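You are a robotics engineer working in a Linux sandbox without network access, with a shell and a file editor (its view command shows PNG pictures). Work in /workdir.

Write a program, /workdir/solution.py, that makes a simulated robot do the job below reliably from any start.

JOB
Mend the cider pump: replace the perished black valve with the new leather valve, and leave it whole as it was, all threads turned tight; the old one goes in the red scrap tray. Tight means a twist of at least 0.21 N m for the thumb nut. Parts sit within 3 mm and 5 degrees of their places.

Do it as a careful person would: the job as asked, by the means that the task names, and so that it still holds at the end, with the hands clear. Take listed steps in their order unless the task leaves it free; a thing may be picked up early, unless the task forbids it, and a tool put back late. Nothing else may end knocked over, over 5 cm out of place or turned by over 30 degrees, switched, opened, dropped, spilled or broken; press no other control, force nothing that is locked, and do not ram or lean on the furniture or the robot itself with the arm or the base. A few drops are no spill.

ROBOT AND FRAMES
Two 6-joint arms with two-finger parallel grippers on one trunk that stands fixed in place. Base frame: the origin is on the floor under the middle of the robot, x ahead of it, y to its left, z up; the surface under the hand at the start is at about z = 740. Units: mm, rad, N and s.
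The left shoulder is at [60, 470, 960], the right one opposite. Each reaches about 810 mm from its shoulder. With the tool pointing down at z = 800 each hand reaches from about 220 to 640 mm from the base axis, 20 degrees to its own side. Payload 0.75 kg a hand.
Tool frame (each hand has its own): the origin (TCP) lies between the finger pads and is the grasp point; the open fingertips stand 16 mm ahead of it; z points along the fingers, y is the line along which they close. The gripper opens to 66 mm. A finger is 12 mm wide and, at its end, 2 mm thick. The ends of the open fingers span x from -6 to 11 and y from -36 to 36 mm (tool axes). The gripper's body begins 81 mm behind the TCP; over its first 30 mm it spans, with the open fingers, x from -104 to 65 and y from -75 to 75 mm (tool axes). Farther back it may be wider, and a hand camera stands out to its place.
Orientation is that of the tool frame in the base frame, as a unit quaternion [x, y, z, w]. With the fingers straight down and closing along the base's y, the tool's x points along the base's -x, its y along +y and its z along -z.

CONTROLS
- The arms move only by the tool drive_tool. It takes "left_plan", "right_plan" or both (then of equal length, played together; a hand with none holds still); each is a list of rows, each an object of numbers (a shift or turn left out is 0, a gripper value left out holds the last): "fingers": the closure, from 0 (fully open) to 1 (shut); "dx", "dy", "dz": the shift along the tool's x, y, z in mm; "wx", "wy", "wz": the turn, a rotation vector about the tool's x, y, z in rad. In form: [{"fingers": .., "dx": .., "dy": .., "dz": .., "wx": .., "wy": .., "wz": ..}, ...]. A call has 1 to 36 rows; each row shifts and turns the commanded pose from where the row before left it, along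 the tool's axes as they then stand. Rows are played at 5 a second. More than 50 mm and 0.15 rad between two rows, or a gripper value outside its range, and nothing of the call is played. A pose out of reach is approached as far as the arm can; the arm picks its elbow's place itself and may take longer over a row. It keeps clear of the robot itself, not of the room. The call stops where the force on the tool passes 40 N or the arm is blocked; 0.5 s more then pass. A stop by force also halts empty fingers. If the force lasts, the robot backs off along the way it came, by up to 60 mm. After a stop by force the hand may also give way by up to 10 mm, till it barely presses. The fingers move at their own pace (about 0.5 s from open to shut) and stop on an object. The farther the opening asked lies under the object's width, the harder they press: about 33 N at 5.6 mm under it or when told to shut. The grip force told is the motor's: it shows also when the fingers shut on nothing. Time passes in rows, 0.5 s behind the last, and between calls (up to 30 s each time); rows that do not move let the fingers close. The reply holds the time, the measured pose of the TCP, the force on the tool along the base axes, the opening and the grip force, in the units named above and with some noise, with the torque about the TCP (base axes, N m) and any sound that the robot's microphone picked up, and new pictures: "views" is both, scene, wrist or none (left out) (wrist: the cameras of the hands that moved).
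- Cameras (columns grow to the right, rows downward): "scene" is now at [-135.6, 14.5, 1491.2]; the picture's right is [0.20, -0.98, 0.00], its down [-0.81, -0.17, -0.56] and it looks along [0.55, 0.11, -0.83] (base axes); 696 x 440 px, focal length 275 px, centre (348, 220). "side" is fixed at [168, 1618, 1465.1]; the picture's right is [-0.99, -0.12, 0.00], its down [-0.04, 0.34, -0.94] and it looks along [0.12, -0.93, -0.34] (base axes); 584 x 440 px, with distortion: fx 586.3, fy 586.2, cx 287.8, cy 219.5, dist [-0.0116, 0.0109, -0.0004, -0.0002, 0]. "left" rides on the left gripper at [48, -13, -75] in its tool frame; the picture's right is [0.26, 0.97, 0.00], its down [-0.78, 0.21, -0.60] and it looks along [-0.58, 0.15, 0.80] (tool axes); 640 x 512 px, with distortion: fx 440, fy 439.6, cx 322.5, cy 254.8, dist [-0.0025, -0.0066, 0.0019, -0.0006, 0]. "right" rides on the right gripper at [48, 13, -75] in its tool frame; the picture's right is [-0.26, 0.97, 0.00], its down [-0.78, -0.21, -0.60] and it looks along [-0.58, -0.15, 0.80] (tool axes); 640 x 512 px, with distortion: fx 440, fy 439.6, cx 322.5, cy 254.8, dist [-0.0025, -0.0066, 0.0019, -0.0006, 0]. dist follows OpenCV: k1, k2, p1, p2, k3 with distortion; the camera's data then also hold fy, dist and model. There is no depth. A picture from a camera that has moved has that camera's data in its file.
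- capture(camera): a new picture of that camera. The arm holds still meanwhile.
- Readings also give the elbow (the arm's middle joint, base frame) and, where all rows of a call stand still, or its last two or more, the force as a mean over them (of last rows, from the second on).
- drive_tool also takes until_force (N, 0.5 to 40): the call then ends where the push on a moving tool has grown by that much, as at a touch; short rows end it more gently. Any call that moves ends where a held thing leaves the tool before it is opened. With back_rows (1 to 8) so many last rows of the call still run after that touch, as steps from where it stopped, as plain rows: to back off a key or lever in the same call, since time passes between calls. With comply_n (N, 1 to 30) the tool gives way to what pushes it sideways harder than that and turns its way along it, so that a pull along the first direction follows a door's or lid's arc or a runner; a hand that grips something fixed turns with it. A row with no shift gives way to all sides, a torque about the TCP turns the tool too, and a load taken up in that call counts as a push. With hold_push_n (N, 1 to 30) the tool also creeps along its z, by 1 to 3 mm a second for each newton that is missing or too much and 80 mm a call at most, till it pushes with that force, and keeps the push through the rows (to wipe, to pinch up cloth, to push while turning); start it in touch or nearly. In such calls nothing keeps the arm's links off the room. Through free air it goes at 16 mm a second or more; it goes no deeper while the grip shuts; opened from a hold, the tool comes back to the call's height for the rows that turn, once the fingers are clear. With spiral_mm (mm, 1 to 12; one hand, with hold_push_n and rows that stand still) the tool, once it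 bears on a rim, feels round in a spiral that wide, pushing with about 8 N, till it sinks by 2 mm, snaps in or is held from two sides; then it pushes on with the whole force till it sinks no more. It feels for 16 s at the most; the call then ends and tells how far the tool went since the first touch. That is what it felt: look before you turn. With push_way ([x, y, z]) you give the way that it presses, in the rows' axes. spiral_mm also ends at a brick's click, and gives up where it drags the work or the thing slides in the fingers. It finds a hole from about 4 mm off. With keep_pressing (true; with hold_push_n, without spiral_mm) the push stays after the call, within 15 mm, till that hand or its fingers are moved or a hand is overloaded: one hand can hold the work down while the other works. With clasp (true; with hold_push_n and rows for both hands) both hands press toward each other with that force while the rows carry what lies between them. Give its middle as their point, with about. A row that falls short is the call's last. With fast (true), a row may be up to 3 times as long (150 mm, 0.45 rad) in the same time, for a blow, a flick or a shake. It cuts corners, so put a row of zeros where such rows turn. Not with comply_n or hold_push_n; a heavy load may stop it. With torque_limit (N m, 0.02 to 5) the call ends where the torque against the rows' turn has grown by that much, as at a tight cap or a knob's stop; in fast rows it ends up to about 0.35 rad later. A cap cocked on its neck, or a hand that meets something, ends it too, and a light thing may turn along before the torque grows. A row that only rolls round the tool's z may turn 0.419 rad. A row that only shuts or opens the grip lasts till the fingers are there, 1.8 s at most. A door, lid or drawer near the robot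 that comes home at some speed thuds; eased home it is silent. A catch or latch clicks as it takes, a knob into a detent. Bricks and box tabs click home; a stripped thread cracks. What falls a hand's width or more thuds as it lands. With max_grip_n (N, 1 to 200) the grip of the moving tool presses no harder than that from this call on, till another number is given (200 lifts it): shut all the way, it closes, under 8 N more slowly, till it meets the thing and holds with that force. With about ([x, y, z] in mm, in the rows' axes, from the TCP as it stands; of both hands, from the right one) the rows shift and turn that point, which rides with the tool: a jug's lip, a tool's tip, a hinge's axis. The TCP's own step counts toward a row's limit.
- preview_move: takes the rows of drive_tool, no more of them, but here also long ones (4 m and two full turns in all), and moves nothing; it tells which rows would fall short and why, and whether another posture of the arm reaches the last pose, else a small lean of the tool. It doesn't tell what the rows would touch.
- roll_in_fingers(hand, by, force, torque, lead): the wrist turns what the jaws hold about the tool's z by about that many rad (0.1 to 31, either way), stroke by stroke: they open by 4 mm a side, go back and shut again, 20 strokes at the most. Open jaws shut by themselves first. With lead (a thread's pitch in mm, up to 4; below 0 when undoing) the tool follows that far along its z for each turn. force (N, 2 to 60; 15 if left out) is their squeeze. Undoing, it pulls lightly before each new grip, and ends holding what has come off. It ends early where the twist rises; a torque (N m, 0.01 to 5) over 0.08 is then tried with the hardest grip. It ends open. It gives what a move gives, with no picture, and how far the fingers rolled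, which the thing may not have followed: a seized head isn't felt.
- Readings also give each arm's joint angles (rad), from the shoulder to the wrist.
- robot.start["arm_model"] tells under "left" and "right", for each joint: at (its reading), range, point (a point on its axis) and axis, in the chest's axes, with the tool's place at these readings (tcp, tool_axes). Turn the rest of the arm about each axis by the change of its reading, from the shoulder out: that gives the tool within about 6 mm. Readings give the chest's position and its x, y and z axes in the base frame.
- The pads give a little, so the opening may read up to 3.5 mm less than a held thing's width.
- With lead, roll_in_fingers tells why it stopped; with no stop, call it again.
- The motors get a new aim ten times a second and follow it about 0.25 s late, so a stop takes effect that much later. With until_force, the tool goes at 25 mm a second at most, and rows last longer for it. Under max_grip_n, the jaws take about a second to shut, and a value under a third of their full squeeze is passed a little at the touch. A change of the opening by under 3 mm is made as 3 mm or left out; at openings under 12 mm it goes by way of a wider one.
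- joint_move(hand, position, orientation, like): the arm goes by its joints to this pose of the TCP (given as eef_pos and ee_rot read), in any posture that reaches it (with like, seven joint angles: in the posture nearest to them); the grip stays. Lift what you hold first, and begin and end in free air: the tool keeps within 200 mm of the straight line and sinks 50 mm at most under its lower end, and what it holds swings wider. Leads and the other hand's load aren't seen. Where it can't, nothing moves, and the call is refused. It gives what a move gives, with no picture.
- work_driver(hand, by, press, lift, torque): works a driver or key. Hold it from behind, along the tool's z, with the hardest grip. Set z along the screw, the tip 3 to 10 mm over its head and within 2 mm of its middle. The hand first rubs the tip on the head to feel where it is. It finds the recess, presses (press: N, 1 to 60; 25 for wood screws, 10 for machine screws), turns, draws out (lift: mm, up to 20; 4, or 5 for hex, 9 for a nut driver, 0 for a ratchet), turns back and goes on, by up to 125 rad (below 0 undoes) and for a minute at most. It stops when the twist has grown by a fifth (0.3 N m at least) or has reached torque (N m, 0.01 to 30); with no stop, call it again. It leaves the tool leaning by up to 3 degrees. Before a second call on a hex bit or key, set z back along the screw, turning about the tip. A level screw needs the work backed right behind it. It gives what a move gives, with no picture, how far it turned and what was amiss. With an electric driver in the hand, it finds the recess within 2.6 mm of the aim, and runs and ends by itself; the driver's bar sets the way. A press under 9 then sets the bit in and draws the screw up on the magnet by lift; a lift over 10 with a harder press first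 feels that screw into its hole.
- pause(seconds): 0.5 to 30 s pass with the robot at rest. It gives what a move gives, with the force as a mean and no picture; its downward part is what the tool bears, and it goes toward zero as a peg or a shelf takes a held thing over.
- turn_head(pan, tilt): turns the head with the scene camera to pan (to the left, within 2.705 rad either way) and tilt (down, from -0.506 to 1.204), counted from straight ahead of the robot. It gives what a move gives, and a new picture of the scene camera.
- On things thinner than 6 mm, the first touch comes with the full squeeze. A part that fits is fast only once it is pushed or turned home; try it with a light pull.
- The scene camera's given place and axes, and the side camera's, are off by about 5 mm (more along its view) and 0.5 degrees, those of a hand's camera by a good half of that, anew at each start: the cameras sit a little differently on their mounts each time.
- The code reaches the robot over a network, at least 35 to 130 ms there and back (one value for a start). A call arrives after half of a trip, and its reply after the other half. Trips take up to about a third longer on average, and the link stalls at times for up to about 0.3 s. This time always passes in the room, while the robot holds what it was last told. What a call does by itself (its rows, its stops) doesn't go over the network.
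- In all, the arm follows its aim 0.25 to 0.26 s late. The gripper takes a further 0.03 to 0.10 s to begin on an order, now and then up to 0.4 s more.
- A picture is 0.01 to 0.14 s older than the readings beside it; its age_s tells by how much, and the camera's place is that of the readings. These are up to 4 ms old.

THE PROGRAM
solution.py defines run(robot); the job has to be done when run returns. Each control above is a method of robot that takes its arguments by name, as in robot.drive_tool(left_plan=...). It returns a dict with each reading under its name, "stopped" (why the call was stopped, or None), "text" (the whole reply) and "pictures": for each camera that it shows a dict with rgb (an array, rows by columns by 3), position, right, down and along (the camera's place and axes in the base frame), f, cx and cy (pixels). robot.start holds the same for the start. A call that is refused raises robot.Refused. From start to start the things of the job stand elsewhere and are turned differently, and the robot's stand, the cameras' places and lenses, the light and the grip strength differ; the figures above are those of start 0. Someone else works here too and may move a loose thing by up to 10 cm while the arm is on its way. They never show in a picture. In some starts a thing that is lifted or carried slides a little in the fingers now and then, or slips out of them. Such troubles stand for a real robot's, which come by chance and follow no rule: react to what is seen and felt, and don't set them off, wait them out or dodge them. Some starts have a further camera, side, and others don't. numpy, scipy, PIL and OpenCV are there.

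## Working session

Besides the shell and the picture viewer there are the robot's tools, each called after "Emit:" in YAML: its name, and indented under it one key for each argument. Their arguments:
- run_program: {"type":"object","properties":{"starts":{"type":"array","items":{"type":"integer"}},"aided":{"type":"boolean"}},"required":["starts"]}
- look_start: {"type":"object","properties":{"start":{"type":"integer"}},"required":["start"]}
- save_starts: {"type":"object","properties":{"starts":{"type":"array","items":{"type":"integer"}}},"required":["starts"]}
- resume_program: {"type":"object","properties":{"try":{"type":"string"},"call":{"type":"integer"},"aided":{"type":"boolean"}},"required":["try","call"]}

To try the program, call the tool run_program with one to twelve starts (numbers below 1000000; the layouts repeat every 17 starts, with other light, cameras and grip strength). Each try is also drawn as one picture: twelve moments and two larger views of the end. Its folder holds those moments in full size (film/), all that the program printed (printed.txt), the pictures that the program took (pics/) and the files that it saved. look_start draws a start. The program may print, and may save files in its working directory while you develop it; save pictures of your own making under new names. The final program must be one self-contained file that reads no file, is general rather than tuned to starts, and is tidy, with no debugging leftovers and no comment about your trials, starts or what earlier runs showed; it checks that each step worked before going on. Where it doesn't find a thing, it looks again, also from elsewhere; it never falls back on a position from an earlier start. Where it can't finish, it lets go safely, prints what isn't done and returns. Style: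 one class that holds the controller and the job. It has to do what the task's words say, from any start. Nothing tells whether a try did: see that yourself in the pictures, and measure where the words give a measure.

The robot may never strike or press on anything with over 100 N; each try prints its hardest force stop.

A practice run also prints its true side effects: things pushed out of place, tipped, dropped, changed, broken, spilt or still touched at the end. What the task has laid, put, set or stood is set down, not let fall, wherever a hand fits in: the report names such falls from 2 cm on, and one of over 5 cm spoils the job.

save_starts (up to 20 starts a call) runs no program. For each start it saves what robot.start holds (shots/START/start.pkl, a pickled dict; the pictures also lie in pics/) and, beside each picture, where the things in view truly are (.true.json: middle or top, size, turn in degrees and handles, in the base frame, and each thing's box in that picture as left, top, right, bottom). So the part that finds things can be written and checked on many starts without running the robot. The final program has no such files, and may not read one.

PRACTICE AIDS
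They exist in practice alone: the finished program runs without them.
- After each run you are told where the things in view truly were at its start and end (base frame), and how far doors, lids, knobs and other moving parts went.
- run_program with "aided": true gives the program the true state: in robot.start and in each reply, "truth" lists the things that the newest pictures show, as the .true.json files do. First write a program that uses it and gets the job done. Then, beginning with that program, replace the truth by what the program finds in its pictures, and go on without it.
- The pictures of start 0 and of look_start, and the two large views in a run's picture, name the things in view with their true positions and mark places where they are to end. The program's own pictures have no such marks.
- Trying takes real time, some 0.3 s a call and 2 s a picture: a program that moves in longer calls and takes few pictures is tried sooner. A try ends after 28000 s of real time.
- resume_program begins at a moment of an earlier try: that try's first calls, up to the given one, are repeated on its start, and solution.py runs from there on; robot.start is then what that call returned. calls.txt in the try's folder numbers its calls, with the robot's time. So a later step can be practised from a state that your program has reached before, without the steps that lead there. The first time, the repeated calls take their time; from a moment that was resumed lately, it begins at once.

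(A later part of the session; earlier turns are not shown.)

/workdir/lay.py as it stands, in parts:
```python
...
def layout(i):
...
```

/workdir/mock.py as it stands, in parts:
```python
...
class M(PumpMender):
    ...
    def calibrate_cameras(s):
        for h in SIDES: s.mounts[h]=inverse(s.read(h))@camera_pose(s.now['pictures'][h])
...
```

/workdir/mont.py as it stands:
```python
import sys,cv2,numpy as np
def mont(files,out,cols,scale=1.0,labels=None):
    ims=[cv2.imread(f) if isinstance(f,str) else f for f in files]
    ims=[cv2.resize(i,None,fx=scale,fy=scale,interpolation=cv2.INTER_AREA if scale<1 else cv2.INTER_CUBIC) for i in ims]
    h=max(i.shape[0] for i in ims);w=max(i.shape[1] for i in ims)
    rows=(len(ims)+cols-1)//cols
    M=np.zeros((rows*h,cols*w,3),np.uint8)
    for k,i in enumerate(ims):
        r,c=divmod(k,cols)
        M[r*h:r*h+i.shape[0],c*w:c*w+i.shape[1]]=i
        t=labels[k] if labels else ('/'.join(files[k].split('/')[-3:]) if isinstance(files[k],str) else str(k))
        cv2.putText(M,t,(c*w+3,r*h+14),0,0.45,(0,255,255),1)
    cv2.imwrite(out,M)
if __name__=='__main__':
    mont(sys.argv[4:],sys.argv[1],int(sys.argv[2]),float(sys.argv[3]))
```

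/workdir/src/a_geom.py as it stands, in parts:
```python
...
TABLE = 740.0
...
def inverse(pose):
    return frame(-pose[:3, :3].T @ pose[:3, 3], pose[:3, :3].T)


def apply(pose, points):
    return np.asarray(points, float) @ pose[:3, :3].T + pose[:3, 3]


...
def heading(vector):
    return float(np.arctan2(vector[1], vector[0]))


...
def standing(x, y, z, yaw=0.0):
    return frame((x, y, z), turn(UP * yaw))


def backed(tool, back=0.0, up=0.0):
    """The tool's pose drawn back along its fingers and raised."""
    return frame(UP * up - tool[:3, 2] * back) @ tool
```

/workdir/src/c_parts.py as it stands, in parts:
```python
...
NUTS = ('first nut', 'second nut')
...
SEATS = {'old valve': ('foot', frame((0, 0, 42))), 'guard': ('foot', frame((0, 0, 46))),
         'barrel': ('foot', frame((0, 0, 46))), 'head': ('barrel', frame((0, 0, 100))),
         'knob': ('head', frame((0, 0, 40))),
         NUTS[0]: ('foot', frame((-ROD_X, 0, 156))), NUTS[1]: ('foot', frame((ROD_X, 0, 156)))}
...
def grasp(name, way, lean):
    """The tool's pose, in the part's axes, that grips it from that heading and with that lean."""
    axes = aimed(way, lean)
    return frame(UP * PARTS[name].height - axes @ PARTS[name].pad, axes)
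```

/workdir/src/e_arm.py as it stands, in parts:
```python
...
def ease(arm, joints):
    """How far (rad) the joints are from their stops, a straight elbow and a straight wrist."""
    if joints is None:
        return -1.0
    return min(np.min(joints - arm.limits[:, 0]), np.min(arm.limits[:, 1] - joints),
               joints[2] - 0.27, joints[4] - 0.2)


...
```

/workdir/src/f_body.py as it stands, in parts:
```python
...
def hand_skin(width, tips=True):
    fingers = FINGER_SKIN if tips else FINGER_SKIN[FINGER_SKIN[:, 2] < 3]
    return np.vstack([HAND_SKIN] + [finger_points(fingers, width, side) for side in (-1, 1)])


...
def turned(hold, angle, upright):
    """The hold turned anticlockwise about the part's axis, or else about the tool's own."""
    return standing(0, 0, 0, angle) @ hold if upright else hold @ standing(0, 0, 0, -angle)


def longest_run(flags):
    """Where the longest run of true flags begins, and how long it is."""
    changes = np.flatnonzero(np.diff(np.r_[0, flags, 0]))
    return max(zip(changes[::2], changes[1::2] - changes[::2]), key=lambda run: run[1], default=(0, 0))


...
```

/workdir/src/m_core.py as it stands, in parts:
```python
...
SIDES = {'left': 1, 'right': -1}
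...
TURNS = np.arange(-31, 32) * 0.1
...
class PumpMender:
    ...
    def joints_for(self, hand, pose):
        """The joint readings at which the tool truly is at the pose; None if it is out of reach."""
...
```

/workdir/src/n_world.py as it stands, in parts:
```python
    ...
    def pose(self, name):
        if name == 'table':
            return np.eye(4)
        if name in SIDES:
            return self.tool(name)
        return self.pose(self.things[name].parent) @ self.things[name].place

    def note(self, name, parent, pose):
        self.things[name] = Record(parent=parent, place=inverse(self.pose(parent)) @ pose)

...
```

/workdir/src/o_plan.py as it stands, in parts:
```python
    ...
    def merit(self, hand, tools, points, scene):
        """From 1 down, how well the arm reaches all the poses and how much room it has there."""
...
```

```bash
cd /workdir && cut -c1-200 runs/029_start9/dev.txt
```

```text
  #0 t0 === STEP 0 search
  #3 t6 went right [ 300. -380. 1060.] off [ 0.  -1.9 -0.9] 3s
  #4 t8 went left [ 323.1   68.4 1077.7] off [ 0.  -1.6 -4.7] 3s
  #5 t8 v0 foot BAD q0.43 c0.20 n158 d [389.8 233.7 710.5] tilt 2.8 
  #6 t19 went left [ 300.  380. 1060.] off [-2.7  1.8  1. ] 11s
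  #7 t22 went right [ 357.1  -75.2 1081.2] off [-4.4  2.5 -4.1] 3s
  #8 t22 v1 foot BAD q0.29 c0.79 n204 d [390.1 238.5 750.5] tilt 7.6 
  #9 t31 went right [ 300. -380. 1060.] off [1.2 3.5 2.6] 9s
  #10 t34 went left [ 360.3   74.2 1077.7] off [ 2.9 -1.7 -1.6] 3s
  #11 t34 v2 foot BAD q0.35 c0.60 n224 d [322.   59.5 762.6] tilt 1.2 
  #12 t43 went left [ 300.  380. 1060.] off [-1.9 -1.3 -1. ] 9s
  #13 t46 went right [ 189.9  -89.5 1081.2] off [-0.3  0.5  0. ] 3s
  #14 t46 v3 foot BAD q0.46 c0.00 n132 d [364.2 124.3 743.1] tilt 2.8 
  #15 t57 went right [ 300. -380. 1060.] off [-1.9  1.1 -0.5] 11s
  #16 t60 went left [ 193.    88.  1077.7] off [ 3.9  0.4 -3.5] 3s
  #17 t60 v4 foot ok q0.83 c0.64 n369 d [391.3 111.7 744.8] tilt 2.0 
  #18 t69 went left [ 310.1  123.6 1045.3] off [2.8 1.6 0.4] 9s
  #19 t69 v5 foot ok q0.83 c0.63 n746 d [-4.4  6.   1.6] tilt 1.9 
  #20 t72 went left [ 323.1   68.4 1077.7] off [ 2.1 -0.8 -0.2] 3s
  #21 t72 v6 new valve BAD q0.50 c0.04 n48 d [668.9 140.  746.1] tilt 2.1 err [ 223.4 -343.9    2.1] true [450.0, 490.0, 753.0] yaw -90 tilt 0
  #21 t72 v6 tray BAD q0.61 c0.00 n114 d [665.  108.7 743.3] tilt 4.8 err [154.4 218.2   3.7] true [514.0, -104.0, 752.0] yaw -76 tilt 0
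  #22 t81 went left [ 300.  380. 1060.] off [ 0.9 -0.8  0.4] 9s
  #23 t84 went right [ 357.1  -75.2 1081.2] off [-1.3  0.7 -3. ] 3s
  #24 t84 v7 new valve BAD q0.00 c1.00 n0 d [428.8 216.6 740. ] tilt 0.0 err [ -17.  -267.2   -4. ] true [450.0, 490.0, 753.0] yaw -90 tilt 0
  #24 t84 v7 tray ok q0.85 c0.85 n101 d [512.3 -95.7 741.1] tilt 0.9 err [ 2.7 14.5  1.6] true [514.0, -104.0, 752.0] yaw -76 tilt 0
  #25 t91 went right [ 447.7 -101.4  935.3] off [-1.8  3.3 -3.4] 7s
  #26 t91 v8 tray ok q0.71 c0.82 n181 d [ 0.9 -5.   0.2] tilt 0.3 err [3.3 9.6 1.8] true [514.0, -104.0, 752.0] yaw -76 tilt 0
  #27 t95 went right [ 300. -380. 1060.] off [-2.4 -2.6  1. ] 4s
  #28 t98 went left [ 360.3   74.2 1077.7] off [-0.  -0.2 -1.4] 3s
  #29 t98 v9 new valve BAD q0.55 c0.09 n48 d [639.8 355.7 739.8] tilt 3.1 err [ 194.  -128.5   -4.2] true [450.0, 490.0, 753.0] yaw -90 tilt 0
  #30 t102 went left [ 300.  380. 1060.] off [-1.8 -1.7  1.5] 4s
  #31 t105 went right [ 189.9  -89.5 1081.2] off [-0.4  3.2  6.4] 3s
  #32 t105 v10 new valve BAD q0.39 c0.26 n21 d [313.2 218.7 741.1] tilt 0.9 err [-132.7 -265.2   -2.9] true [450.0, 490.0, 753.0] yaw -90 tilt 0
  #33 t110 went right [ 300. -380. 1060.] off [-0.3  0.8 -2. ] 5s
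  #34 t113 went left [ 193.    88.  1077.7] off [ 1.4  1.2 -1.8] 3s
  #35 t113 v11 new valve BAD q0.51 c0.09 n39 d [637.9 361.3 739.1] tilt 1.4 err [ 192.2 -122.4   -4.9] true [450.0, 490.0, 753.0] yaw -90 tilt 0
  #36 t118 went left [ 300.  380. 1060.] off [ 0.1 -1.5 -0.7] 5s
  #37 t120 went right [ 357.  -345.5 1081.2] off [-0.2  1.5  0.7] 2s
  #38 t120 v12 new valve BAD q0.31 c0.00 n29 d [ 487.4 -152.3  738.9] tilt 0.8 err [  41.6 -636.2   -5.1] true [450.0, 490.0, 753.0] yaw -90 tilt 0
  #39 t123 went right [ 300. -380. 1060.] off [ 1.2 -0.2 -0.2] 3s
  #40 t125 went left [ 360.4  345.3 1077.7] off [-0.7  1.7  1.2] 2s
  #41 t125 v13 new valve ok q1.00 c0.65 n61 d [449.5 480.7 747.3] tilt 0.4 err [ 3.7 -3.1  3.3] true [450.0, 490.0, 753.0] yaw -90 tilt 0
  #42 t129 went left [390.4 463.4 934.5] off [-0.1 -0.3 -0.7] 4s
  #43 t129 v14 new valve ok q0.98 c0.65 n72 d [-1.8  2.3 -2.3] tilt 0.4 err [ 2.  -0.8  1.1] true [450.0, 490.0, 753.0] yaw -90 tilt 0
  #44 t133 went left [ 303.9  121.8 1026.4] off [ 1.3 -1.5  0.1] 4s
  #45 t133 v15 foot ok q0.85 c0.66 n748 d [0.6 0.3 0.3] tilt 0.1 
  #46 t137 went left [ 300.  380. 1060.] off [ 0.5 -2.1  0.1] 4s
  #47 t140 went right [ 263.2   66.7 1006.2] off [-4.2  0.7  3.6] 4s
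  #48 t140 v16 foot ok q0.84 c0.81 n602 d [ 3.4 11.1 -0.4] tilt 0.6 
Done: find the parts
  #48 t140 === STEP 1 first nut
  #48 t140 turning False left span 1.4 lean 0.07
  #50 t148 went right [ 300. -380. 1060.] off [ 0.5 -0.5 -3.2] 4s
  #51 t151 went left [368.9 174.1 947.9] off [-1.1  1.9  0.5] 3s
  #52 t151 v17 foot ok q0.67 c0.60 n652 d [-2.1  0.5  0.1] tilt 0.3 
  #54 t154 settle x1 [ 0.8 -0.9 -0.8] [-0.7 -0.5  0. ]
  #55 t154 v18 foot ok q0.68 c0.63 n691 d [ 0.6 -0.1 -0.2] tilt 0.1 
  #57 t157 settle x1 [-0.9 -0.  -0.2] [0.1 0.1 0. ]
  #67 t184 v19 foot ok q0.66 c0.65 n782 d [0.8 0.3 1. ] tilt 0.2 
  #71 t188 settle x3 [-0.4  0.3  1.1] [ 0.1 -0.4  0.2]
  #81 t215 v20 foot ok q0.66 c0.59 n775 d [0.3 0.4 0.4] tilt 0.1 
  #82 t217 settle x0 [-0.5 -0.6 -0.4] [-0.  -0.1 -0. ]
  #92 t243 v21 foot ok q0.70 c0.60 n754 d [-0.1 -0.2 -0.2] tilt 0.2 
  #94 t246 settle x1 [ 0.3  0.4 -0.6] [ 0.1 -0.1  0.5]
  #104 t273 v22 foot ok q0.66 c0.62 n750 d [ 0.4 -0.  -0. ] tilt 0.0 
  #106 t275 settle x1 [ 0.4 -0.2 -0.7] [ 0.1 -0.2 -0.3]
  #110 t282 turning True left span 1.0 lean 0.00
  #112 t286 went left [370.2 172.4 955. ] off [-0.4  0.7 -0.6] 3s
  #113 t286 v23 foot ok q0.73 c0.59 n594 d [ 1.4 -1.7 -0.5] tilt 0.6 
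  #114 t288 settle x0 [-0.6 -0.  -0.1] [-0.3  0.1 -0. ]
  #115 t288 v24 foot ok q0.71 c0.62 n623 d [-0.2 -0.2 -0.4] tilt 0.1 
  #117 t291 settle x1 [-0.2  0.3 -0.1] [ 0.  -0.5  0.2]
  #119 t293 clamp left first nut 25.1 32.8
  #120 t295 pull True 11.6 25.1
  #122 t296 v25 first nut ok q0.80 c0.84 n83 d [-0.3 -1.1 -1.4] tilt 1.2 err [-0.7 -1.3 -1.1] true [373.0, 174.0, 943.0] yaw 116 tilt 0
  #124 t302 went left [380.8 320.9 781.7] off [-1.7 -0.5 -1.7] 6s
  #125 t302 v26 first nut ok q0.71 c0.90 n81 d [ 0.3 -0.4 -0.8] tilt 0.5 err [ 0.5 -0.6 -1.5] true [380.0, 322.0, 768.0] yaw 132 tilt 1
  #126 t304 settle x0 [-1.9  2.1 -0.2] [ 0.3  0.1 -0.5]
  #132 t310 lower -6.5 aside [-1.7  1.7] F [-11.6, 5.8, 31.1]
  #136 t314 v27 first nut ok q0.73 c0.91 n111 d [ 1.9 -1.5 -7.3] tilt 0.1 err [ 2.2 -2.2 -7.3] true [383.0, 321.0, 749.0] yaw 133 tilt 0
Done: take off the first nut
  #136 t314 === STEP 2 second nut
  #136 t314 turning False right span 1.5 lean 0.25
  #138 t324 went left [ 300.  380. 1060.] off [-2.1 -0.5  0. ] 4s
  #139 t328 went right [378.1  48.6 946.8] off [-4.3  0.4 -0.7] 4s
  #140 t328 v28 foot ok q0.72 c0.56 n648 d [-0.6  1.6 -0.4] tilt 0.6 
  #142 t331 settle x1 [1.2 0.1 2. ] [1.2 0.3 0.4]
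  #143 t331 v29 foot ok q0.69 c0.51 n693 d [0.2 0.5 0.4] tilt 0.1 
  #145 t334 settle x1 [-0.6  0.6  0.1] [0. 0. 0.]
  #150 STOP stopped in row 11 (right hand): the held thing left the tool; the commanded pose is now the measured one
  #152 t353 RECOVER foot
  #153 t357 went right [ 300. -380. 1060.] off [-5.2 -2.4  2.4] 4s
  #154 t360 went left [ 269.8  133.6 1077.7] off [-1.3  0.5 -8.1] 3s
  #155 t360 v30 foot ok q0.86 c0.71 n719 d [389.7 118.1 739.4] tilt 0.1 
  #156 t369 went left [ 308.5  129.7 1045.3] off [ 0.9 -0.8  0.5] 10s
  #157 t369 v31 foot ok q0.84 c0.70 n766 d [ 0.4  0.1 -0.1] tilt 0.1 
  #157 t369 turning False right span 1.5 lean 0.25
  #159 t378 went left [ 300.  380. 1060.] off [ 2.2 -1.1  2.1] 3s
  #160 t382 went right [397.9  53.4 947.7] off [-4.4  1.9 -3.6] 4s
  #161 t382 v32 foot ok q0.73 c0.59 n612 d [ 1.1 -0.3 -0.1] tilt 0.3 
  #164 t386 settle x2 [ 0.2  0.2 -3.2] [0.5 0.8 0.3]
  #165 t386 v33 foot ok q0.75 c0.54 n560 d [-0.2 -0.3  0.7] tilt 0.1 
  #167 t390 settle x1 [ 0.  -0.3 -0.5] [0.2 0.3 0.1]
  #177 t420 v34 foot ok q0.71 c0.49 n628 d [3.4 0.  0.1] tilt 0.2 
Stopped, as a pose is out of the reach of the right arm. Not done: take off the second nut; lift off the barrel, plunger and head; take out the valve guard; lay the old valve in the scrap tray; seat t
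  #178 t424 went right [ 300. -380. 1060.] off [-1.   1.2  1.7] 5s
```

View /workdir/runs/029_start9/film.png

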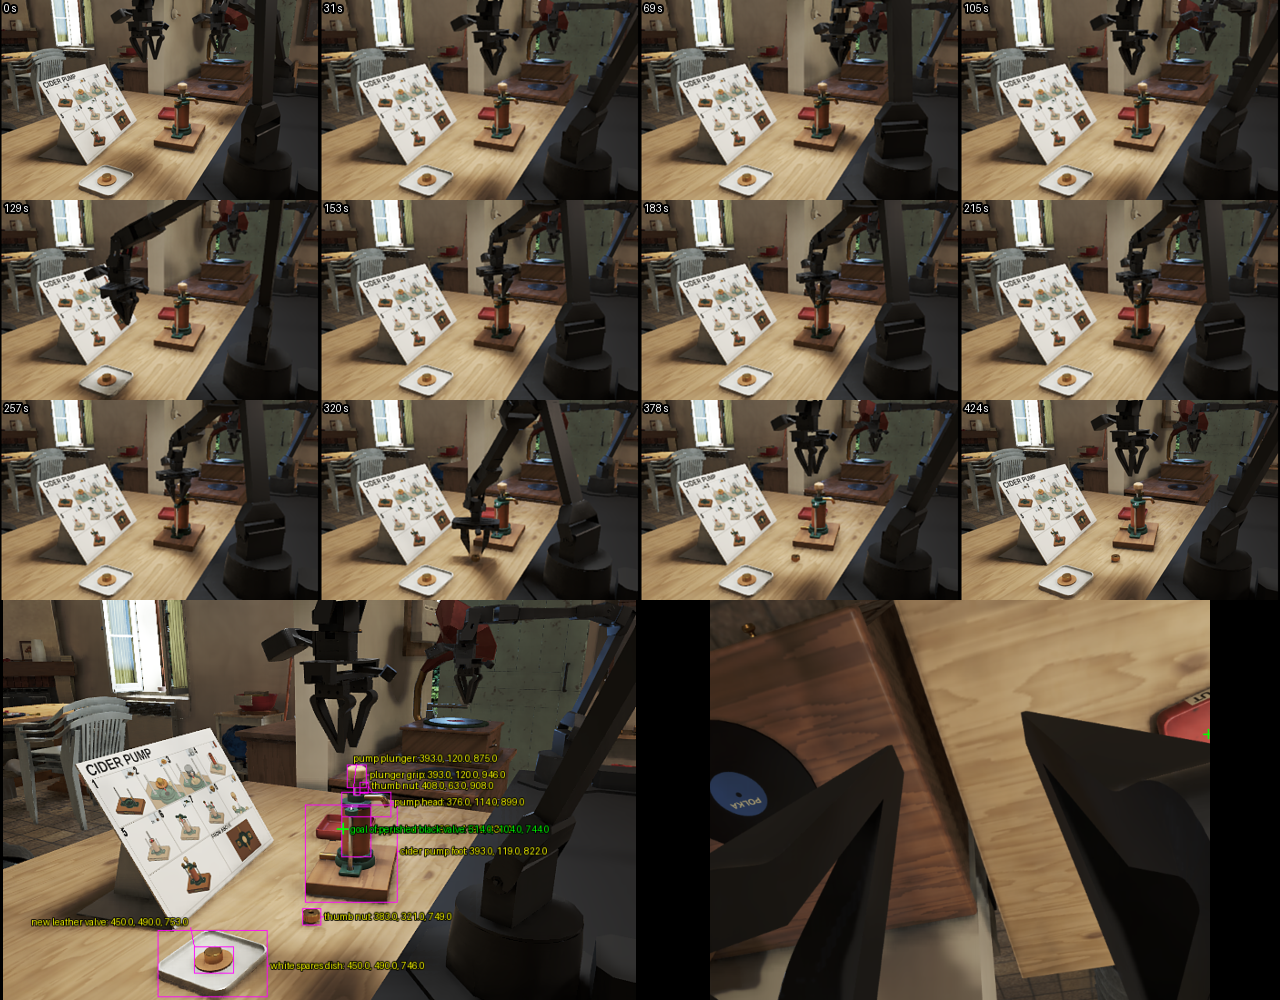

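```bash
cd /workdir && cut -c1-170 runs/029_start0/dev.txt | grep -v "went" | tail -n +8
```

```text
  #14 t42 v4 tray ok q0.57 c0.48 n214 d [-10.6  -5.7  -9.6] tilt 0.3 err [5.8 2.5 2.7] true [457.0, -178.0, 752.0] yaw -85 tilt 0
  #17 t49 v5 new valve BAD q0.00 c1.00 n0 d [463.7  23.3 740. ] tilt 0.0 err [  14. -364.   -4.] true [450.0, 390.0, 753.0] yaw -90 tilt 0
  #20 t56 v6 new valve BAD q0.25 c0.00 n45 d [ 441.8 -206.8  743.6] tilt 0.7 err [  -7.7 -594.1   -0.4] true [450.0, 390.0, 753.0] yaw -90 tilt 0
  #23 t65 v7 new valve BAD q0.33 c0.00 n30 d [437. 370. 717.] tilt 0.8 err [-12.5 -17.3 -27. ] true [450.0, 390.0, 753.0] yaw -90 tilt 0
  #26 t72 v8 new valve BAD q0.50 c0.00 n28 d [ 506.6 -226.4  732.1] tilt 1.5 err [  57.1 -613.9  -11.9] true [450.0, 390.0, 753.0] yaw -90 tilt 0
  #29 t77 v9 new valve ok q0.99 c0.66 n64 d [448.  384.4 748.3] tilt 1.0 err [-1.5 -2.9  4.3] true [450.0, 390.0, 753.0] yaw -90 tilt 0
  #31 t81 v10 new valve ok q0.98 c0.58 n63 d [ 1.8  1.  -2.9] tilt 0.3 err [ 0.2 -2.   1.3] true [450.0, 390.0, 753.0] yaw -90 tilt 0
  #33 t85 v11 foot ok q0.84 c0.56 n769 d [-0.2  0.8  0.2] tilt 0.1 
  #36 t92 v12 foot ok q0.80 c0.80 n653 d [11.6  8.   6.1] tilt 3.9 
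Done: find the parts
  #36 t92 === STEP 1 first nut
  #36 t92 turning False left span 1.4 lean 0.07
  #40 t103 v13 foot ok q0.70 c0.64 n651 d [ 0.5 -4.5  1.1] tilt 0.6 
  #42 t106 settle x1 [-0.2  0.6  0.6] [-0.7  0.5  0.1]
  #43 t106 v14 foot ok q0.71 c0.57 n662 d [-0.5 -0.4 -0. ] tilt 0.1 
  #47 t111 settle x3 [0.6 0.3 0.9] [0.1 0.4 0.1]
  #57 t138 v15 foot ok q0.67 c0.58 n778 d [0.5 0.3 0.4] tilt 0.0 
  #60 t142 settle x2 [-0.7 -0.2 -0.1] [ 0.4  0.1 -0.2]
  #70 t170 v16 foot ok q0.66 c0.55 n761 d [0.2 0.1 0.2] tilt 0.1 
  #71 t172 settle x0 [-0.5 -0.3 -0.3] [-0.1 -0.1 -0. ]
  #81 t201 v17 foot ok q0.69 c0.64 n744 d [0.3 0.1 0. ] tilt 0.2 
  #89 t211 settle x7 [ 0.3 -0.2  1.5] [ 0.1 -0.2 -0. ]
  #99 t238 v18 foot ok q0.66 c0.61 n737 d [-0.3 -0.1 -0.3] tilt 0.1 
  #100 t240 settle x0 [ 0.2 -0.8  0.2] [ 0.2 -0.1  0. ]
  #104 t246 turning True left span 1.0 lean 0.00
  #107 t250 v19 foot ok q0.70 c0.69 n565 d [ 0.2 -0.1 -0.9] tilt 0.3 
  #108 t252 settle x0 [ 0.4 -0.8  1.1] [-0.2 -0.1 -0.1]
  #109 t252 v20 foot ok q0.73 c0.68 n606 d [-0.1 -0.5  0.2] tilt 0.2 
  #111 t255 settle x1 [-0.   0.2  0.2] [0.2 0.3 0.2]
  #113 t257 clamp left first nut 25.5 33.5
  #114 t259 pull True 10.4 25.5
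  #116 t261 v21 first nut ok q0.74 c0.61 n83 d [-0.3 -0.9 -1.9] tilt 1.4 err [-0.3 -0.4 -0.8] true [410.0, 108.0, 940.0] yaw 101 tilt 1
  #118 t266 v22 first nut ok q0.80 c0.75 n84 d [-0.3 -0.2 -0.2] tilt 0.7 err [-1.7 -0.  -1.1] true [286.0, 198.0, 772.0] yaw 72 tilt 1
  #119 t268 settle x0 [0.1 0.1 0.9] [-0.1 -0.3  0.2]
  #124 t273 lower -4.0 aside [-1.3  0.7] F [-8.6, 10.2, 32.9]
  #128 t276 v23 first nut ok q0.76 c0.60 n111 d [ 0.2 -0.7 -2.3] tilt 0.0 err [-2.2  0.4 -2.3] true [288.0, 198.0, 749.0] yaw 67 tilt 0
Done: take off the first nut
  #128 t276 === STEP 2 second nut
  #128 t276 turning False right span 1.3 lean 0.00
  #132 t290 v24 foot ok q0.74 c0.68 n702 d [-1.3 -0.1 -0.3] tilt 0.1 
  #134 t294 settle x1 [0.5 0.5 0.4] [0.7 0.2 0.4]
  #135 t294 v25 foot ok q0.70 c0.72 n711 d [-0.3  0.2 -0.7] tilt 0.1 
  #140 t300 settle x4 [-0.3  0.4 -1.5] [-0.2 -0.2 -0. ]
  #150 t327 v26 foot ok q0.70 c0.66 n780 d [0.2 0.3 0.2] tilt 0.1 
  #154 t332 settle x3 [-0.1 -0.5 -0.9] [-0.7 -0.  -0. ]
  #164 t356 v27 foot ok q0.72 c0.66 n744 d [-0.4  0.3 -0.2] tilt 0.0 
  #168 t362 settle x3 [-0.3  0.1  1.2] [ 0.1 -0.1 -0.1]
  #178 t388 v28 foot ok q0.71 c0.66 n741 d [-0.1 -0.1 -0.1] tilt 0.1 
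  #180 t390 settle x1 [-0.4 -0.  -1.2] [-0.2  0.1  0.1]
  #190 t416 v29 foot ok q0.71 c0.62 n734 d [0.  0.1 0.2] tilt 0.1 
  #192 t419 settle x1 [-0.2  0.3 -0.9] [ 0.1 -0.1 -0.1]
  #198 t433 turning True right span 1.0 lean 0.00
  #201 t437 v30 foot ok q0.70 c0.73 n623 d [-0.3 -0.9  0.1] tilt 0.2 
  #202 t439 settle x0 [ 0.3 -0.5 -1.7] [-0.3  0.1  0.2]
  #203 t439 v31 foot ok q0.70 c0.71 n636 d [-0.2 -0.1  0.3] tilt 0.1 
  #206 t443 settle x2 [-0.4  0.1  0.9] [0.1 0.2 0.4]
  #208 t445 clamp right second nut 26.6 33.6
  #209 t446 pull True 9.6 26.6
  #211 t448 v32 second nut ok q0.88 c0.33 n88 d [0.3 0.5 2.1] tilt 0.2 err [-0.6  0.6 -0.6] true [371.0, -4.0, 942.0] yaw 18 tilt 0
  #213 t453 v33 second nut ok q0.84 c0.81 n89 d [ 0.1  0.1 -0.4] tilt 0.5 err [-0.3  1.6 -0.6] true [317.0, -200.0, 772.0] yaw 40 tilt 0
  #214 t455 settle x0 [ 0.8 -1.4 -0.7] [-0.4 -0.   0.2]
  #218 t459 lower -1.5 aside [-0.2 -1.8] F [-7.6, -7.0, 21.6]
  #222 t462 v34 second nut ok q0.77 c0.76 n112 d [-0.2 -0.4 -1.7] tilt 0.7 err [-1.   1.1 -1.7] true [317.0, -199.0, 749.0] yaw 40 tilt 0
Done: take off the second nut
  #222 t462 === STEP 3 barrel
  #222 t462 take barrel right lean 1.22 merit 0.70 to [ 317. -400.  740.]
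  #226 t472 v35 foot ok q0.84 c0.68 n516 d [2.  4.9 2.9] tilt 0.9 
  #227 t474 settle x0 [-0.7  0.1  0.3] [ 0.1 -0.1  0.2]
  #228 t474 v36 foot ok q0.76 c0.69 n558 d [-0.2  0.  -0.2] tilt 0.1 
  #237 t485 settle x8 [-2.4  2.3  0.5] [-0.4 -0.3 -0.9]
  #239 t487 clamp right barrel 55.9 33.0
  #241 t489 settle x2 [-0.2 -0.2  5.9] [ 0.6 -0.3 -0.3]
  #243 t492 settle x2 [ 0.6  1.4 11.8] [ 0.5 -1.  -0.1]
  #245 t494 settle x2 [ 1.3  1.5 17.3] [ 1.  -1.4 -0.2]
  #246 STOP stopped in row 2 (right hand): the force on the tool passed its limit at 40 N (the readings are from after the stop); the commande
  #247 t496 settle x2 [ 1.6  2.4 23.3] [ 1.3 -1.3 -0. ]
  #249 t499 settle x2 [ 3.2  4.8 27.8] [ 1.5 -1.4 -0.1]
  #251 t502 v37 barrel ok q0.96 c0.77 n73 d [4.1 6.  0.6] tilt 1.5 err [-1.1  0.3  0.8] true [389.0, 49.0, 837.0] yaw -110 tilt 3
  #252 STOP stopped in row 4 (right hand): the force on the tool passed its limit at 40 N (the readings are from after the stop); the commande
  #252 t504 RECOVER foot
Stopped, as I find no clear way for the right hand. Not done: lift off the barrel, plunger and head; take out the valve guard; lay the old valve in the scrap tray; seat t
  #253 STOP stopped in row 4 (right hand): the force on the tool passed its limit at 40 N (the readings are from after the stop); the commande
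The right hand could not be cleared: foot
```

```bash
cd /workdir && cut -c1-170 runs/029_start5/dev.txt | sed -n '/STEP 2/,/#240/p'; tail -12 runs/029_start0/dev.txt | cut -c1-200
```

```text
  #123 t255 === STEP 2 second nut
  #123 t255 turning False right span 1.5 lean 0.14
  #125 t263 went left [ 300.  380. 1060.] off [-1.2 -0.8  0.4] 3s
  #126 t269 went right [409.6  13.4 947.6] off [0.9 2.  0.6] 6s
  #127 t269 v24 foot ok q0.73 c0.61 n716 d [-1.7 -0.6  0.4] tilt 0.5 
  #130 t272 settle x2 [-0.5 -0.8 -2. ] [-0.1  0.6  0. ]
  #131 t272 v25 foot ok q0.69 c0.69 n740 d [-0.3 -0.1  0.5] tilt 0.0 
  #138 t280 settle x6 [ 0.   0.1 -1.3] [-0.6  0.   0.1]
  #148 t306 v26 foot ok q0.73 c0.63 n749 d [ 0.  -0.2 -0.8] tilt 0.1 
  #157 t315 settle x8 [0.7 0.8 2.6] [-0.6 -0.2 -0.3]
  #167 t340 v27 foot ok q0.70 c0.67 n792 d [ 0.1 -0.2  0. ] tilt 0.1 
  #175 t348 settle x7 [ 0.9  0.2 -0.3] [-0.2 -0.4 -0.1]
  #185 t374 v28 foot ok q0.71 c0.59 n768 d [-0.2 -0.  -0.3] tilt 0.0 
  #191 t380 settle x5 [-0.  -0.8 -1. ] [-0.3 -0.4  0.1]
  #199 t400 RECOVER foot
  #200 t406 went right [ 300. -380. 1060.] off [-3.1 -0.1  0.8] 6s
  #201 t408 went left [ 264.1   90.9 1083.7] off [-0.7 -2.5 -6.1] 3s
  #202 t408 v29 foot ok q0.77 c0.68 n723 d [381.2  68.4 739.4] tilt 0.6 
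  #203 t418 went left [ 294.2   87.3 1051.4] off [ 1.9  0.4 -0.8] 10s
  #204 t418 v30 foot ok q0.75 c0.68 n774 d [-1.2 -0.7  0.4] tilt 0.4 
  #204 t418 turning False right span 1.5 lean 0.14
  #206 t426 went left [ 300.  380. 1060.] off [-0.6 -0.5 -0.1] 3s
  #207 t431 went right [407.9  11.2 954.6] off [-0.1 -0.5 -6.6] 6s
  #208 t431 v31 foot ok q0.69 c0.53 n695 d [ 0.7 -0.1  0.1] tilt 0.0 
  #210 t434 settle x1 [-0.5  0.2  3.2] [ 0.5 -0.3  0.3]
  #211 t434 v32 foot ok q0.68 c0.53 n711 d [-0.4 -0.1  0.3] tilt 0.1 
  #212 t436 settle x0 [-0.   0.4  0.4] [ 0.3 -0.1  0. ]
  #216 t442 RECOVER foot
  #217 t448 went right [ 300. -380. 1060.] off [-6.8 -3.1 -3.8] 6s
  #218 t451 went left [ 264.2   90.5 1083.7] off [ 2.3  1.4 -1.1] 3s
  #219 t451 v33 foot ok q0.78 c0.73 n717 d [380.6  65.8 738.4] tilt 0.2 
  #220 t460 went left [ 293.6   84.8 1051.4] off [ 1.3 -0.1 -0.6] 9s
  #221 t460 v34 foot ok q0.77 c0.71 n789 d [-1.3  0.2  0.4] tilt 0.1 
  #221 t460 turning False right span 1.5 lean 0.14
  #223 t467 went left [ 300.  380. 1060.] off [-0.7 -0.8  2.8] 3s
  #224 t473 went right [407.8  10.8 954.6] off [-0.8  2.7 -5.9] 6s
  #225 t473 v35 foot ok q0.70 c0.46 n682 d [0.5 0.4 0. ] tilt 0.1 
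  #227 t476 settle x1 [ 0.9 -1.2 -1.3] [0.4 0.6 0.1]
  #228 t476 v36 foot ok q0.68 c0.49 n706 d [ 0.2 -0.4  0.2] tilt 0.1 
  #233 t481 settle x4 [ 0.   0.5 -1.2] [-0.4 -0.6  0. ]
  #237 t488 RECOVER foot
  #238 t493 went right [ 300. -380. 1060.] off [-5.4 -1.6 -0.2] 6s
  #239 t496 went left [ 264.2   90.4 1083.7] off [ 0.3 -1.9  1.1] 3s
  #240 t496 v37 foot ok q0.77 c0.72 n730 d [380.4  65.2 738.7] tilt 0.3 
  #241 t489 settle x2 [-0.2 -0.2  5.9] [ 0.6 -0.3 -0.3]
  #243 t492 settle x2 [ 0.6  1.4 11.8] [ 0.5 -1.  -0.1]
  #245 t494 settle x2 [ 1.3  1.5 17.3] [ 1.  -1.4 -0.2]
  #246 STOP stopped in row 2 (right hand): the force on the tool passed its limit at 40 N (the readings are from after the stop); the commande
  #247 t496 settle x2 [ 1.6  2.4 23.3] [ 1.3 -1.3 -0. ]
  #249 t499 settle x2 [ 3.2  4.8 27.8] [ 1.5 -1.4 -0.1]
  #251 t502 v37 barrel ok q0.96 c0.77 n73 d [4.1 6.  0.6] tilt 1.5 err [-1.1  0.3  0.8] true [389.0, 49.0, 837.0] yaw -110 tilt 3
  #252 STOP stopped in row 4 (right hand): the force on the tool passed its limit at 40 N (the readings are from after the stop); the commande
  #252 t504 RECOVER foot
Stopped, as I find no clear way for the right hand. Not done: lift off the barrel, plunger and head; take out the valve guard; lay the old valve in the scrap tray; seat the new valve; put back the val
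  #253 STOP stopped in row 4 (right hand): the force on the tool passed its limit at 40 N (the readings are from after the stop); the commande
The right hand could not be cleared: foot
```

View /workdir/runs/029_start0/film.png

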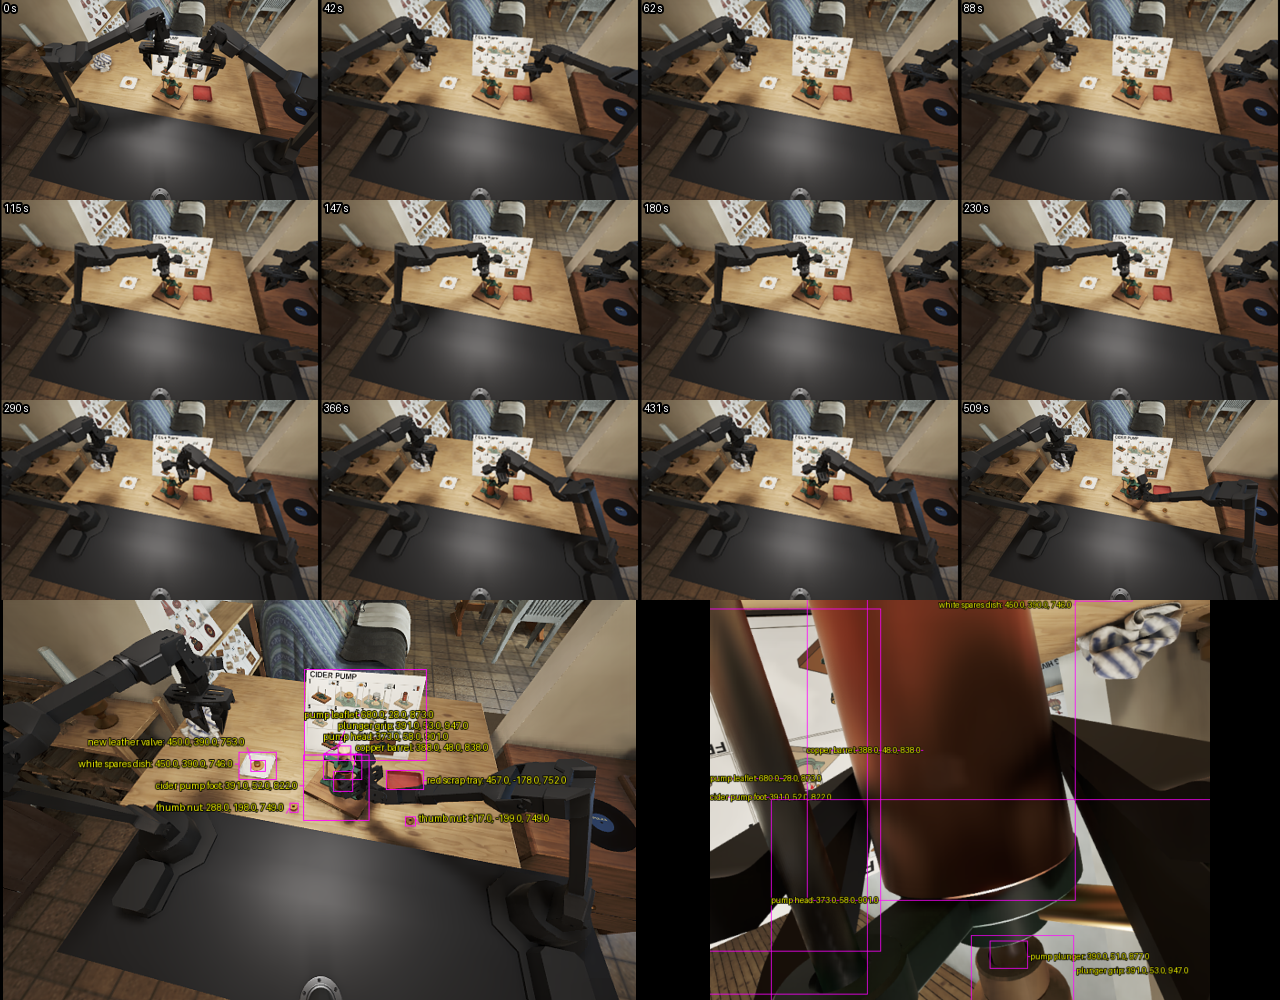

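```bash
cd /workdir && ls runs/029_start0 runs/029_start0/film; sed -n '236,256p' runs/029_start0/calls.txt | cut -c1-400; cat show.py dbg.py
```

```text
runs/029_start0:
calls.txt
dev.txt
film
film.png
log.pkl
pics
printed.txt
solution.py

runs/029_start0/film:
00_0s.png
01_42s.png
02_62s.png
03_88s.png
04_115s.png
05_147s.png
06_180s.png
07_230s.png
08_290s.png
09_366s.png
10_431s.png
11_509s.png
236 483.9 s drive_tool
237 484.9 s drive_tool
238 485.7 s drive_tool
239 487.3 s drive_tool
240 488.4 s drive_tool
241 489.4 s drive_tool
242 490.5 s drive_tool
243 491.6 s drive_tool
244 492.6 s drive_tool
245 493.9 s drive_tool
246 495.2 s drive_tool
247 496.5 s drive_tool
248 498.1 s drive_tool
249 499.3 s drive_tool
250 501.6 s drive_tool
251 501.7 s capture
252 504.5 s drive_tool
253 509.4 s drive_tool
from dbg import *
def views(run):
    L=pickle.load(open(run+'/log.pkl','rb'));out=[]
    for e in L['log']:
        v=Record(**e);v.tone=cv2.GaussianBlur(16*np.sqrt(v.rgb.astype(np.float32)),(0,0),0.7);out.append(v)
    return out
if __name__=='__main__':
    V=views(glob.glob('runs/'+sys.argv[1]+'*')[0]);idx=[int(a) for a in sys.argv[4:]] or range(len(V))
    mont([(255*(V[i].rgb[...,::-1]/255.)**.8).astype(np.uint8) for i in idx],'v/m1.png',int(sys.argv[2]),float(sys.argv[3]),[f'{i} {V[i].h} {V[i].tag}' for i in idx])
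import pickle,json,glob,sys,os,time
for _f in sorted(glob.glob('/workdir/src/[a-l]_*.py')): exec(open(_f).read())
from mont import mont
np.set_printoptions(suppress=True,linewidth=200,precision=2)
def readpose(r,h): return frame(r[h+'_eef_pos'],Rotation.from_quat(r[h+'_ee_rot']).as_matrix())
def draw(v,items,sc=1,gam=0.7,sp=4):
    im=cv2.resize((255*(v.rgb[...,::-1]/255.)**gam).astype(np.uint8),None,fx=sc,fy=sc,interpolation=cv2.INTER_CUBIC)
    fr=cv2.resize(v.free.astype(np.uint8),None,fx=sc,fy=sc,interpolation=cv2.INTER_NEAREST)==0
    im[...,0][fr]=np.minimum(im[...,0][fr].astype(int)+50,255)
    for k,(S,M) in enumerate(items):
        P,T=visible_outline(v,S,M,[it for j,it in enumerate(items) if j!=k],sp)
        for p in (project(v,apply(M,P))+0.5)*sc-0.5: cv2.circle(im,tuple(int(c*16) for c in p),12,[(255,0,255),(0,255,0),(255,255,0),(0,0,255)][k%4],-1,cv2.LINE_AA,4)
    return im
```

```bash
cd /workdir && cat mock.py lay.py rep.py
```

```text
import pickle,json,glob,sys,time
exec(''.join(open(f).read() for f in sorted(glob.glob('/workdir/src/[a-y]_*.py'))))
np.set_printoptions(suppress=True,linewidth=200,precision=2)
def truth(i):
    S=pickle.load(open(f'/workdir/shots/{i%17}/start.pkl','rb'));T={}
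    for f in glob.glob(f'/workdir/shots/{i%17}/pics/*.true.json'):
        for o in json.load(open(f))['things']:
            if 'centre' in o: T[o['name']]=o
    def P(n,z,d): o=T.get(n,d);return standing(o['centre'][0],o['centre'][1],z,np.radians(o['yaw']))
    W={'foot':P('cider pump foot',740,0),'new valve':P('new leather valve',744,dict(centre=(450,380),yaw=0)),'tray':P('red scrap tray',740,dict(centre=(520,-300),yaw=0))}
    if i>=17:
        r=np.random.default_rng(i)
        while 1:
            f=(r.uniform(310,465),r.uniform(-100,120));v=(r.uniform(400,505),r.uniform(200,490));t=(r.uniform(430,590),r.uniform(-380,-100))
            if np.hypot(*np.subtract(f,v))>215 and np.hypot(*np.subtract(f,t))>215: break
        W={'foot':standing(*f,740,r.uniform(-2.3,-.75)),'new valve':standing(*v,744),'tray':standing(*t,740,r.uniform(-.3,.3))}
    return S,W
class Fake:
    class Refused(Exception): pass
    def __init__(s,S): s.start=S;s.now=dict(S);s.now['stopped']=None;s.t=0;s.cmd={};s.q={};s.grip=24
    def drive_tool(s,**k):
        h='left' if 'left_plan' in k else 'right';rows=k[h+'_plan'];assert 1<=len(rows)<=36;s.t+=.65+.2*len(rows);arm=s.m.arms[h]
        if h not in s.cmd: s.cmd[h]=s.m.read(h);s.q[h]=s.m.joints(h)
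        for r in rows:
            d=[r.get(a,0) for a in ('dx','dy','dz','wx','wy','wz')];s.cmd[h]=s.cmd[h]@frame(d[:3],turn(d[3:]))
            a=solve(arm,s.cmd[h]);assert a is not None and a[2]>.2,'short';s.q[h]=np.clip(s.q[h],a-PLAY,a+PLAY)
            if 'fingers' in r: s.now[h+'_width']=max(66*(1-r['fingers']),s.grip if r['fingers']==1 else 0);s.t+=.3
        T=forward(arm,s.q[h])[0];s.now[h+'_eef_pos']=T[:3,3];s.now[h+'_ee_rot']=Rotation.from_matrix(T[:3,:3]).as_quat();s.now[h+'_joint angles']=np.insert(s.q[h],2,0)
        return dict(s.now)
class M(PumpMender):
    def __init__(s,i):
        S,s.W=truth(i);r=Fake(S);r.m=s;super().__init__(r);s.out=[];s.views=0
    def calibrate_cameras(s):
        for h in SIDES: s.mounts[h]=inverse(s.read(h))@camera_pose(s.now['pictures'][h])
    def view(s,h): s.views+=1;return Record(pose=s.tool(h)@s.mounts[h],focal=np.array([440,440.]),centre=np.array([320,256.]))
    def discover(s,h,v,n):
        p=project(v,s.W[n][:3,3])
        if not(40<p[0]<600 and 30<p[1]<400): return False
        s.note(n,'table',s.W[n]);return True
    def sight(s,h,n,view=None): s.views+=view is None
    def check_hold(s,*a): pass
    def check_head(s,*a,**k): return 0
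    def clamp(s,h,n): s.robot.grip=np.mean(PARTS[n].widths);super().clamp(h,n)
    def lower(s,h,g,p,deepest=-8): s.settle(h,backed(g,up=max(0,deepest)),(1,1,.02,.02),p);return max(0,deepest)
    def comes_away(s,h): return s.holder(NUTS[0]) is None and s.holder(NUTS[1]) is None
    def stroke(s,h,n,a,**o): s.robot.grip=26;super().stroke(h,n,a,**o);return bool(o) and s.things[n].place[2,3]<=156
    def wring(s,h,n): return .35
    def strokes_for(s,n,arcs):
        t=time.time();b=super().strokes_for(n,arcs)
        if len(s.out)<6: s.out.append('%s%s %.1f/%.2f'%('arc' if arcs else 'rol',b.hand[0],b.span,b.lean))
        return b
    def take(s,n,g):
        if n not in NUTS: s.out.append('%s:%s%.1f m%.1f'%(n[:3],g.hand[0],np.arccos(-g.hold[2,2]),g.merit))
        super().take(n,g)
    def release(s,n,p,pl):
        if p=='table': s.out.append('>(%d,%d)'%tuple(pl[:2,3]))
        super().release(n,p,pl)
    def recover(s,n): s.out.append('RECOVER %s'%n);super().recover(n)
    def route(s,h,g):
        try: return super().route(h,g)
        except RuntimeError:
            pts,sc=s.outside(h),s.scene(s.group(h))
            print('NOWAY',h,[(T[:3,3],s.joints_for(h,T),round(room(s.arms[h],s.joints(h),T,pts,sc),1)) for T in (s.tool(h),g)],s.group(h));raise
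    def travel(s,h,g):
        if V: print('travel',h,g[:3,3],'way %.2f lean %.2f'%(heading(g[:3,1])-1.57,np.arccos(-g[2,2])),s.joints_for(h,g),flush=True)
        super().travel(h,g)
V=0
if __name__=='__main__':
    import traceback
    V='v' in sys.argv
    for i in [int(a) for a in sys.argv[1:] if a!='v']:
        m=M(i);t=time.time()
        try:
            for st in m.steps(): m.persist(*st[1:])
            m.let_go();r='OK'
        except Exception as e:
            r='FAIL %s: %r'%(st[0],e)
            if V or not isinstance(e,RuntimeError): traceback.print_exc()
        print(i,m.W['foot'][:2,3].round(),round(np.degrees(heading(m.W['foot'][:3,0]))),r,'sim %.0f cpu %.0f views %d'%(m.robot.t,time.time()-t,m.views),' '.join(m.out),flush=True)
from dbg import *
def layout(i):
    S=pickle.load(open(f'/workdir/shots/{i}/start.pkl','rb'));T={}
    for f in glob.glob(f'/workdir/shots/{i}/pics/*.true.json'):
        d=json.load(open(f))
        for o in (d if isinstance(d,list) else d['things']):
            if 'centre' in o: T[o['name']]=o
    chest=frame(S['chest position'],np.array(S['chest axes']).T)
    arms={h:make_arm(S['arm_model'][h],chest) for h in ('left','right')}
    o=T['cider pump foot'];return S,T,arms,standing(o['centre'][0],o['centre'][1],740,np.radians(o['yaw']))
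def rep(f,a,b):
    f='/workdir/src/'+[n for n in __import__('os').listdir('/workdir/src') if n.startswith(f+'_')][0] if len(f)==1 else f
    s=open(f).read();assert a in s,(f,a);open(f,'w').write(s.replace(a,b))
```

```bash
cd /workdir && cat > t19.py <<'E'
import sys;from mock import *
def setup(i):
    m=M(i);m.calibrate_cameras()
    for n in ('foot','new valve','tray'): m.note(n,'table',m.W[n])
    for n,(p,pl) in SEATS.items(): m.things[n]=Record(parent=p,place=pl.copy())
    m.note('dish','table',standing(*m.pose('new valve')[:2,3],TABLE));return m
if __name__=='__main__':
  for i in range(17):
    m=setup(i);out=[]
    for name in NUTS:
        seat,scene=m.pose('foot')@SEATS[name][1],m.scene([name]);points=hand_skin(38,tips=False)
        for hand in SIDES:
            radial=heading(-apply(inverse(seat),m.arms[hand].shoulder));o=[]
            for lean in (0,.07,.14,.25,.37):
                base=grasp(name,radial,lean)
                tools=[seat@turned(base,w,False) for w in TURNS]
                f,c=longest_run([ease(m.arms[hand],m.joints_for(hand,backed(t,32,7)))>.05 and m.merit(hand,[t,backed(t,up=7)],points,scene)>.6 for t in tools])
                o.append('%.1f'%(.1*max(c-1,0)) if c else ' - ')
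            out.append('%s%s %d: '%(name[0],hand[0],np.linalg.norm((seat[:3,3]-m.arms[hand].shoulder)[:2]))+' '.join(o))
    print('%2d'%i,' | '.join(out),flush=True)
E
OMP_NUM_THREADS=1 python3 t19.py; python3 -c "
from lay import *
S,T,arms,f=layout(0);print(arms['left'].limits,arms['right'].limits)"
```

```text
 0 fl 504: 1.2 1.3 1.4 1.7 5.6 | fr 674:  -   -   -   -   -  | sl 566: 1.2 1.0 0.9 0.7 0.6 | sr 562: 1.3 1.4 1.8 5.6 5.6
 1 fl 523: 1.2 1.4 1.8 5.6 5.6 | fr 687:  -   -   -   -   -  | sl 634:  -   -   -   -  0.1 | sr 639:  -   -   -   -  3.8
 2 fl 516: 1.2 1.3 1.5 1.9 5.6 | fr 663:  -   -   -   -   -  | sl 586:  -  1.1 0.8 0.6 0.5 | sr 553: 1.3 1.4 1.8 5.6 5.6
 3 fl 583:  -  1.4 1.9 5.6 5.6 | fr 548: 1.2 1.1 1.0 0.8 0.8 | sl 699:  -   -   -   -   -  | sr 508: 1.2 1.3 1.3 1.5 1.7
 4 fl 467: 1.3 1.3 1.7 5.6 5.6 | fr 683:  -   -   -   -   -  | sl 568: 1.1 0.8 0.6 0.5 0.3 | sr 597:  -   -  1.5 5.6 5.6
 5 fl 452: 1.3 1.4 1.8 5.6 5.6 | fr 654:  -   -   -   -  0.6 | sl 567: 1.2 0.8 0.6 0.3  -  | sr 598:  -   -  1.4 1.6 5.6
 6 fl 469: 1.2 1.4 1.8 5.6 5.6 | fr 676:  -   -   -   -   -  | sl 581:  -  0.9 0.6 0.4 0.1 | sr 615:  -   -   -  1.7 5.6
 7 fl 498: 1.3 1.2 1.3 1.4 1.5 | fr 684:  -   -   -   -   -  | sl 523: 1.2 1.1 1.0 1.0 1.0 | sr 570: 1.3 1.4 1.9 5.6 5.6
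 8 fl 489: 1.3 1.4 1.6 5.6 5.6 | fr 678:  -   -   -   -   -  | sl 592:  -   -  0.6 0.4 0.2 | sr 599:  -   -  1.5 4.1 5.6
 9 fl 428: 1.2 1.3 1.6 5.6 5.6 | fr 715:  -   -   -   -   -  | sl 523: 1.1 0.9 0.7 0.5 0.3 | sr 620:  -   -   -  5.6 5.6
10 fl 535: 1.2 1.4 1.7 5.6 5.6 | fr 572:  -  0.9 0.7 0.5 0.3 | sl 638:  -   -   -   -  0.2 | sr 481: 1.2 1.4 1.6 5.6 5.6
11 fl 446: 1.2 1.3 1.7 5.6 5.6 | fr 693:  -   -   -   -   -  | sl 551: 1.2 0.8 0.7 0.4 0.2 | sr 615:  -   -   -  4.1 5.6
12 fl 484: 1.2 1.4 1.9 5.6 5.6 | fr 625:  -   -   -  0.7 0.6 | sl 598:  -   -  0.6 0.4 0.0 | sr 567: 1.2 1.3 1.4 1.6 5.6
13 fl 561: 1.2 1.4 1.8 5.6 5.6 | fr 572: 1.3 1.2 1.1 1.1 1.1 | sl 676:  -   -   -   -   -  | sr 563: 1.2 1.3 1.2 1.2 1.3
14 fl 473: 1.2 1.4 1.7 5.6 5.6 | fr 681:  -   -   -   -   -  | sl 581:  -  0.9 0.6 0.3 0.3 | sr 611:  -   -   -  3.9 5.6
15 fl 499: 1.2 1.3 1.4 1.4 1.6 | fr 740:  -   -   -   -   -  | sl 530: 1.3 1.1 1.1 0.9 0.9 | sr 624:  -   -   -  5.6 5.6
16 fl 457: 1.2 1.3 1.3 1.4 1.7 | fr 649:  -   -   -   -  0.1 | sl 493: 1.2 1.1 1.0 0.9 0.8 | sr 538: 1.2 1.4 1.8 5.6 5.6
[[-3.05  3.05]
 [-1.82  1.22]
 [ 0.03  3.11]
 [-3.05  3.05]
 [-1.83  2.2 ]
 [-3.05  3.05]] [[-3.05  3.05]
 [-1.82  1.22]
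 [ 0.03  3.11]
 [-3.05  3.05]
 [-1.83  2.2 ]
 [-3.05  3.05]]
```

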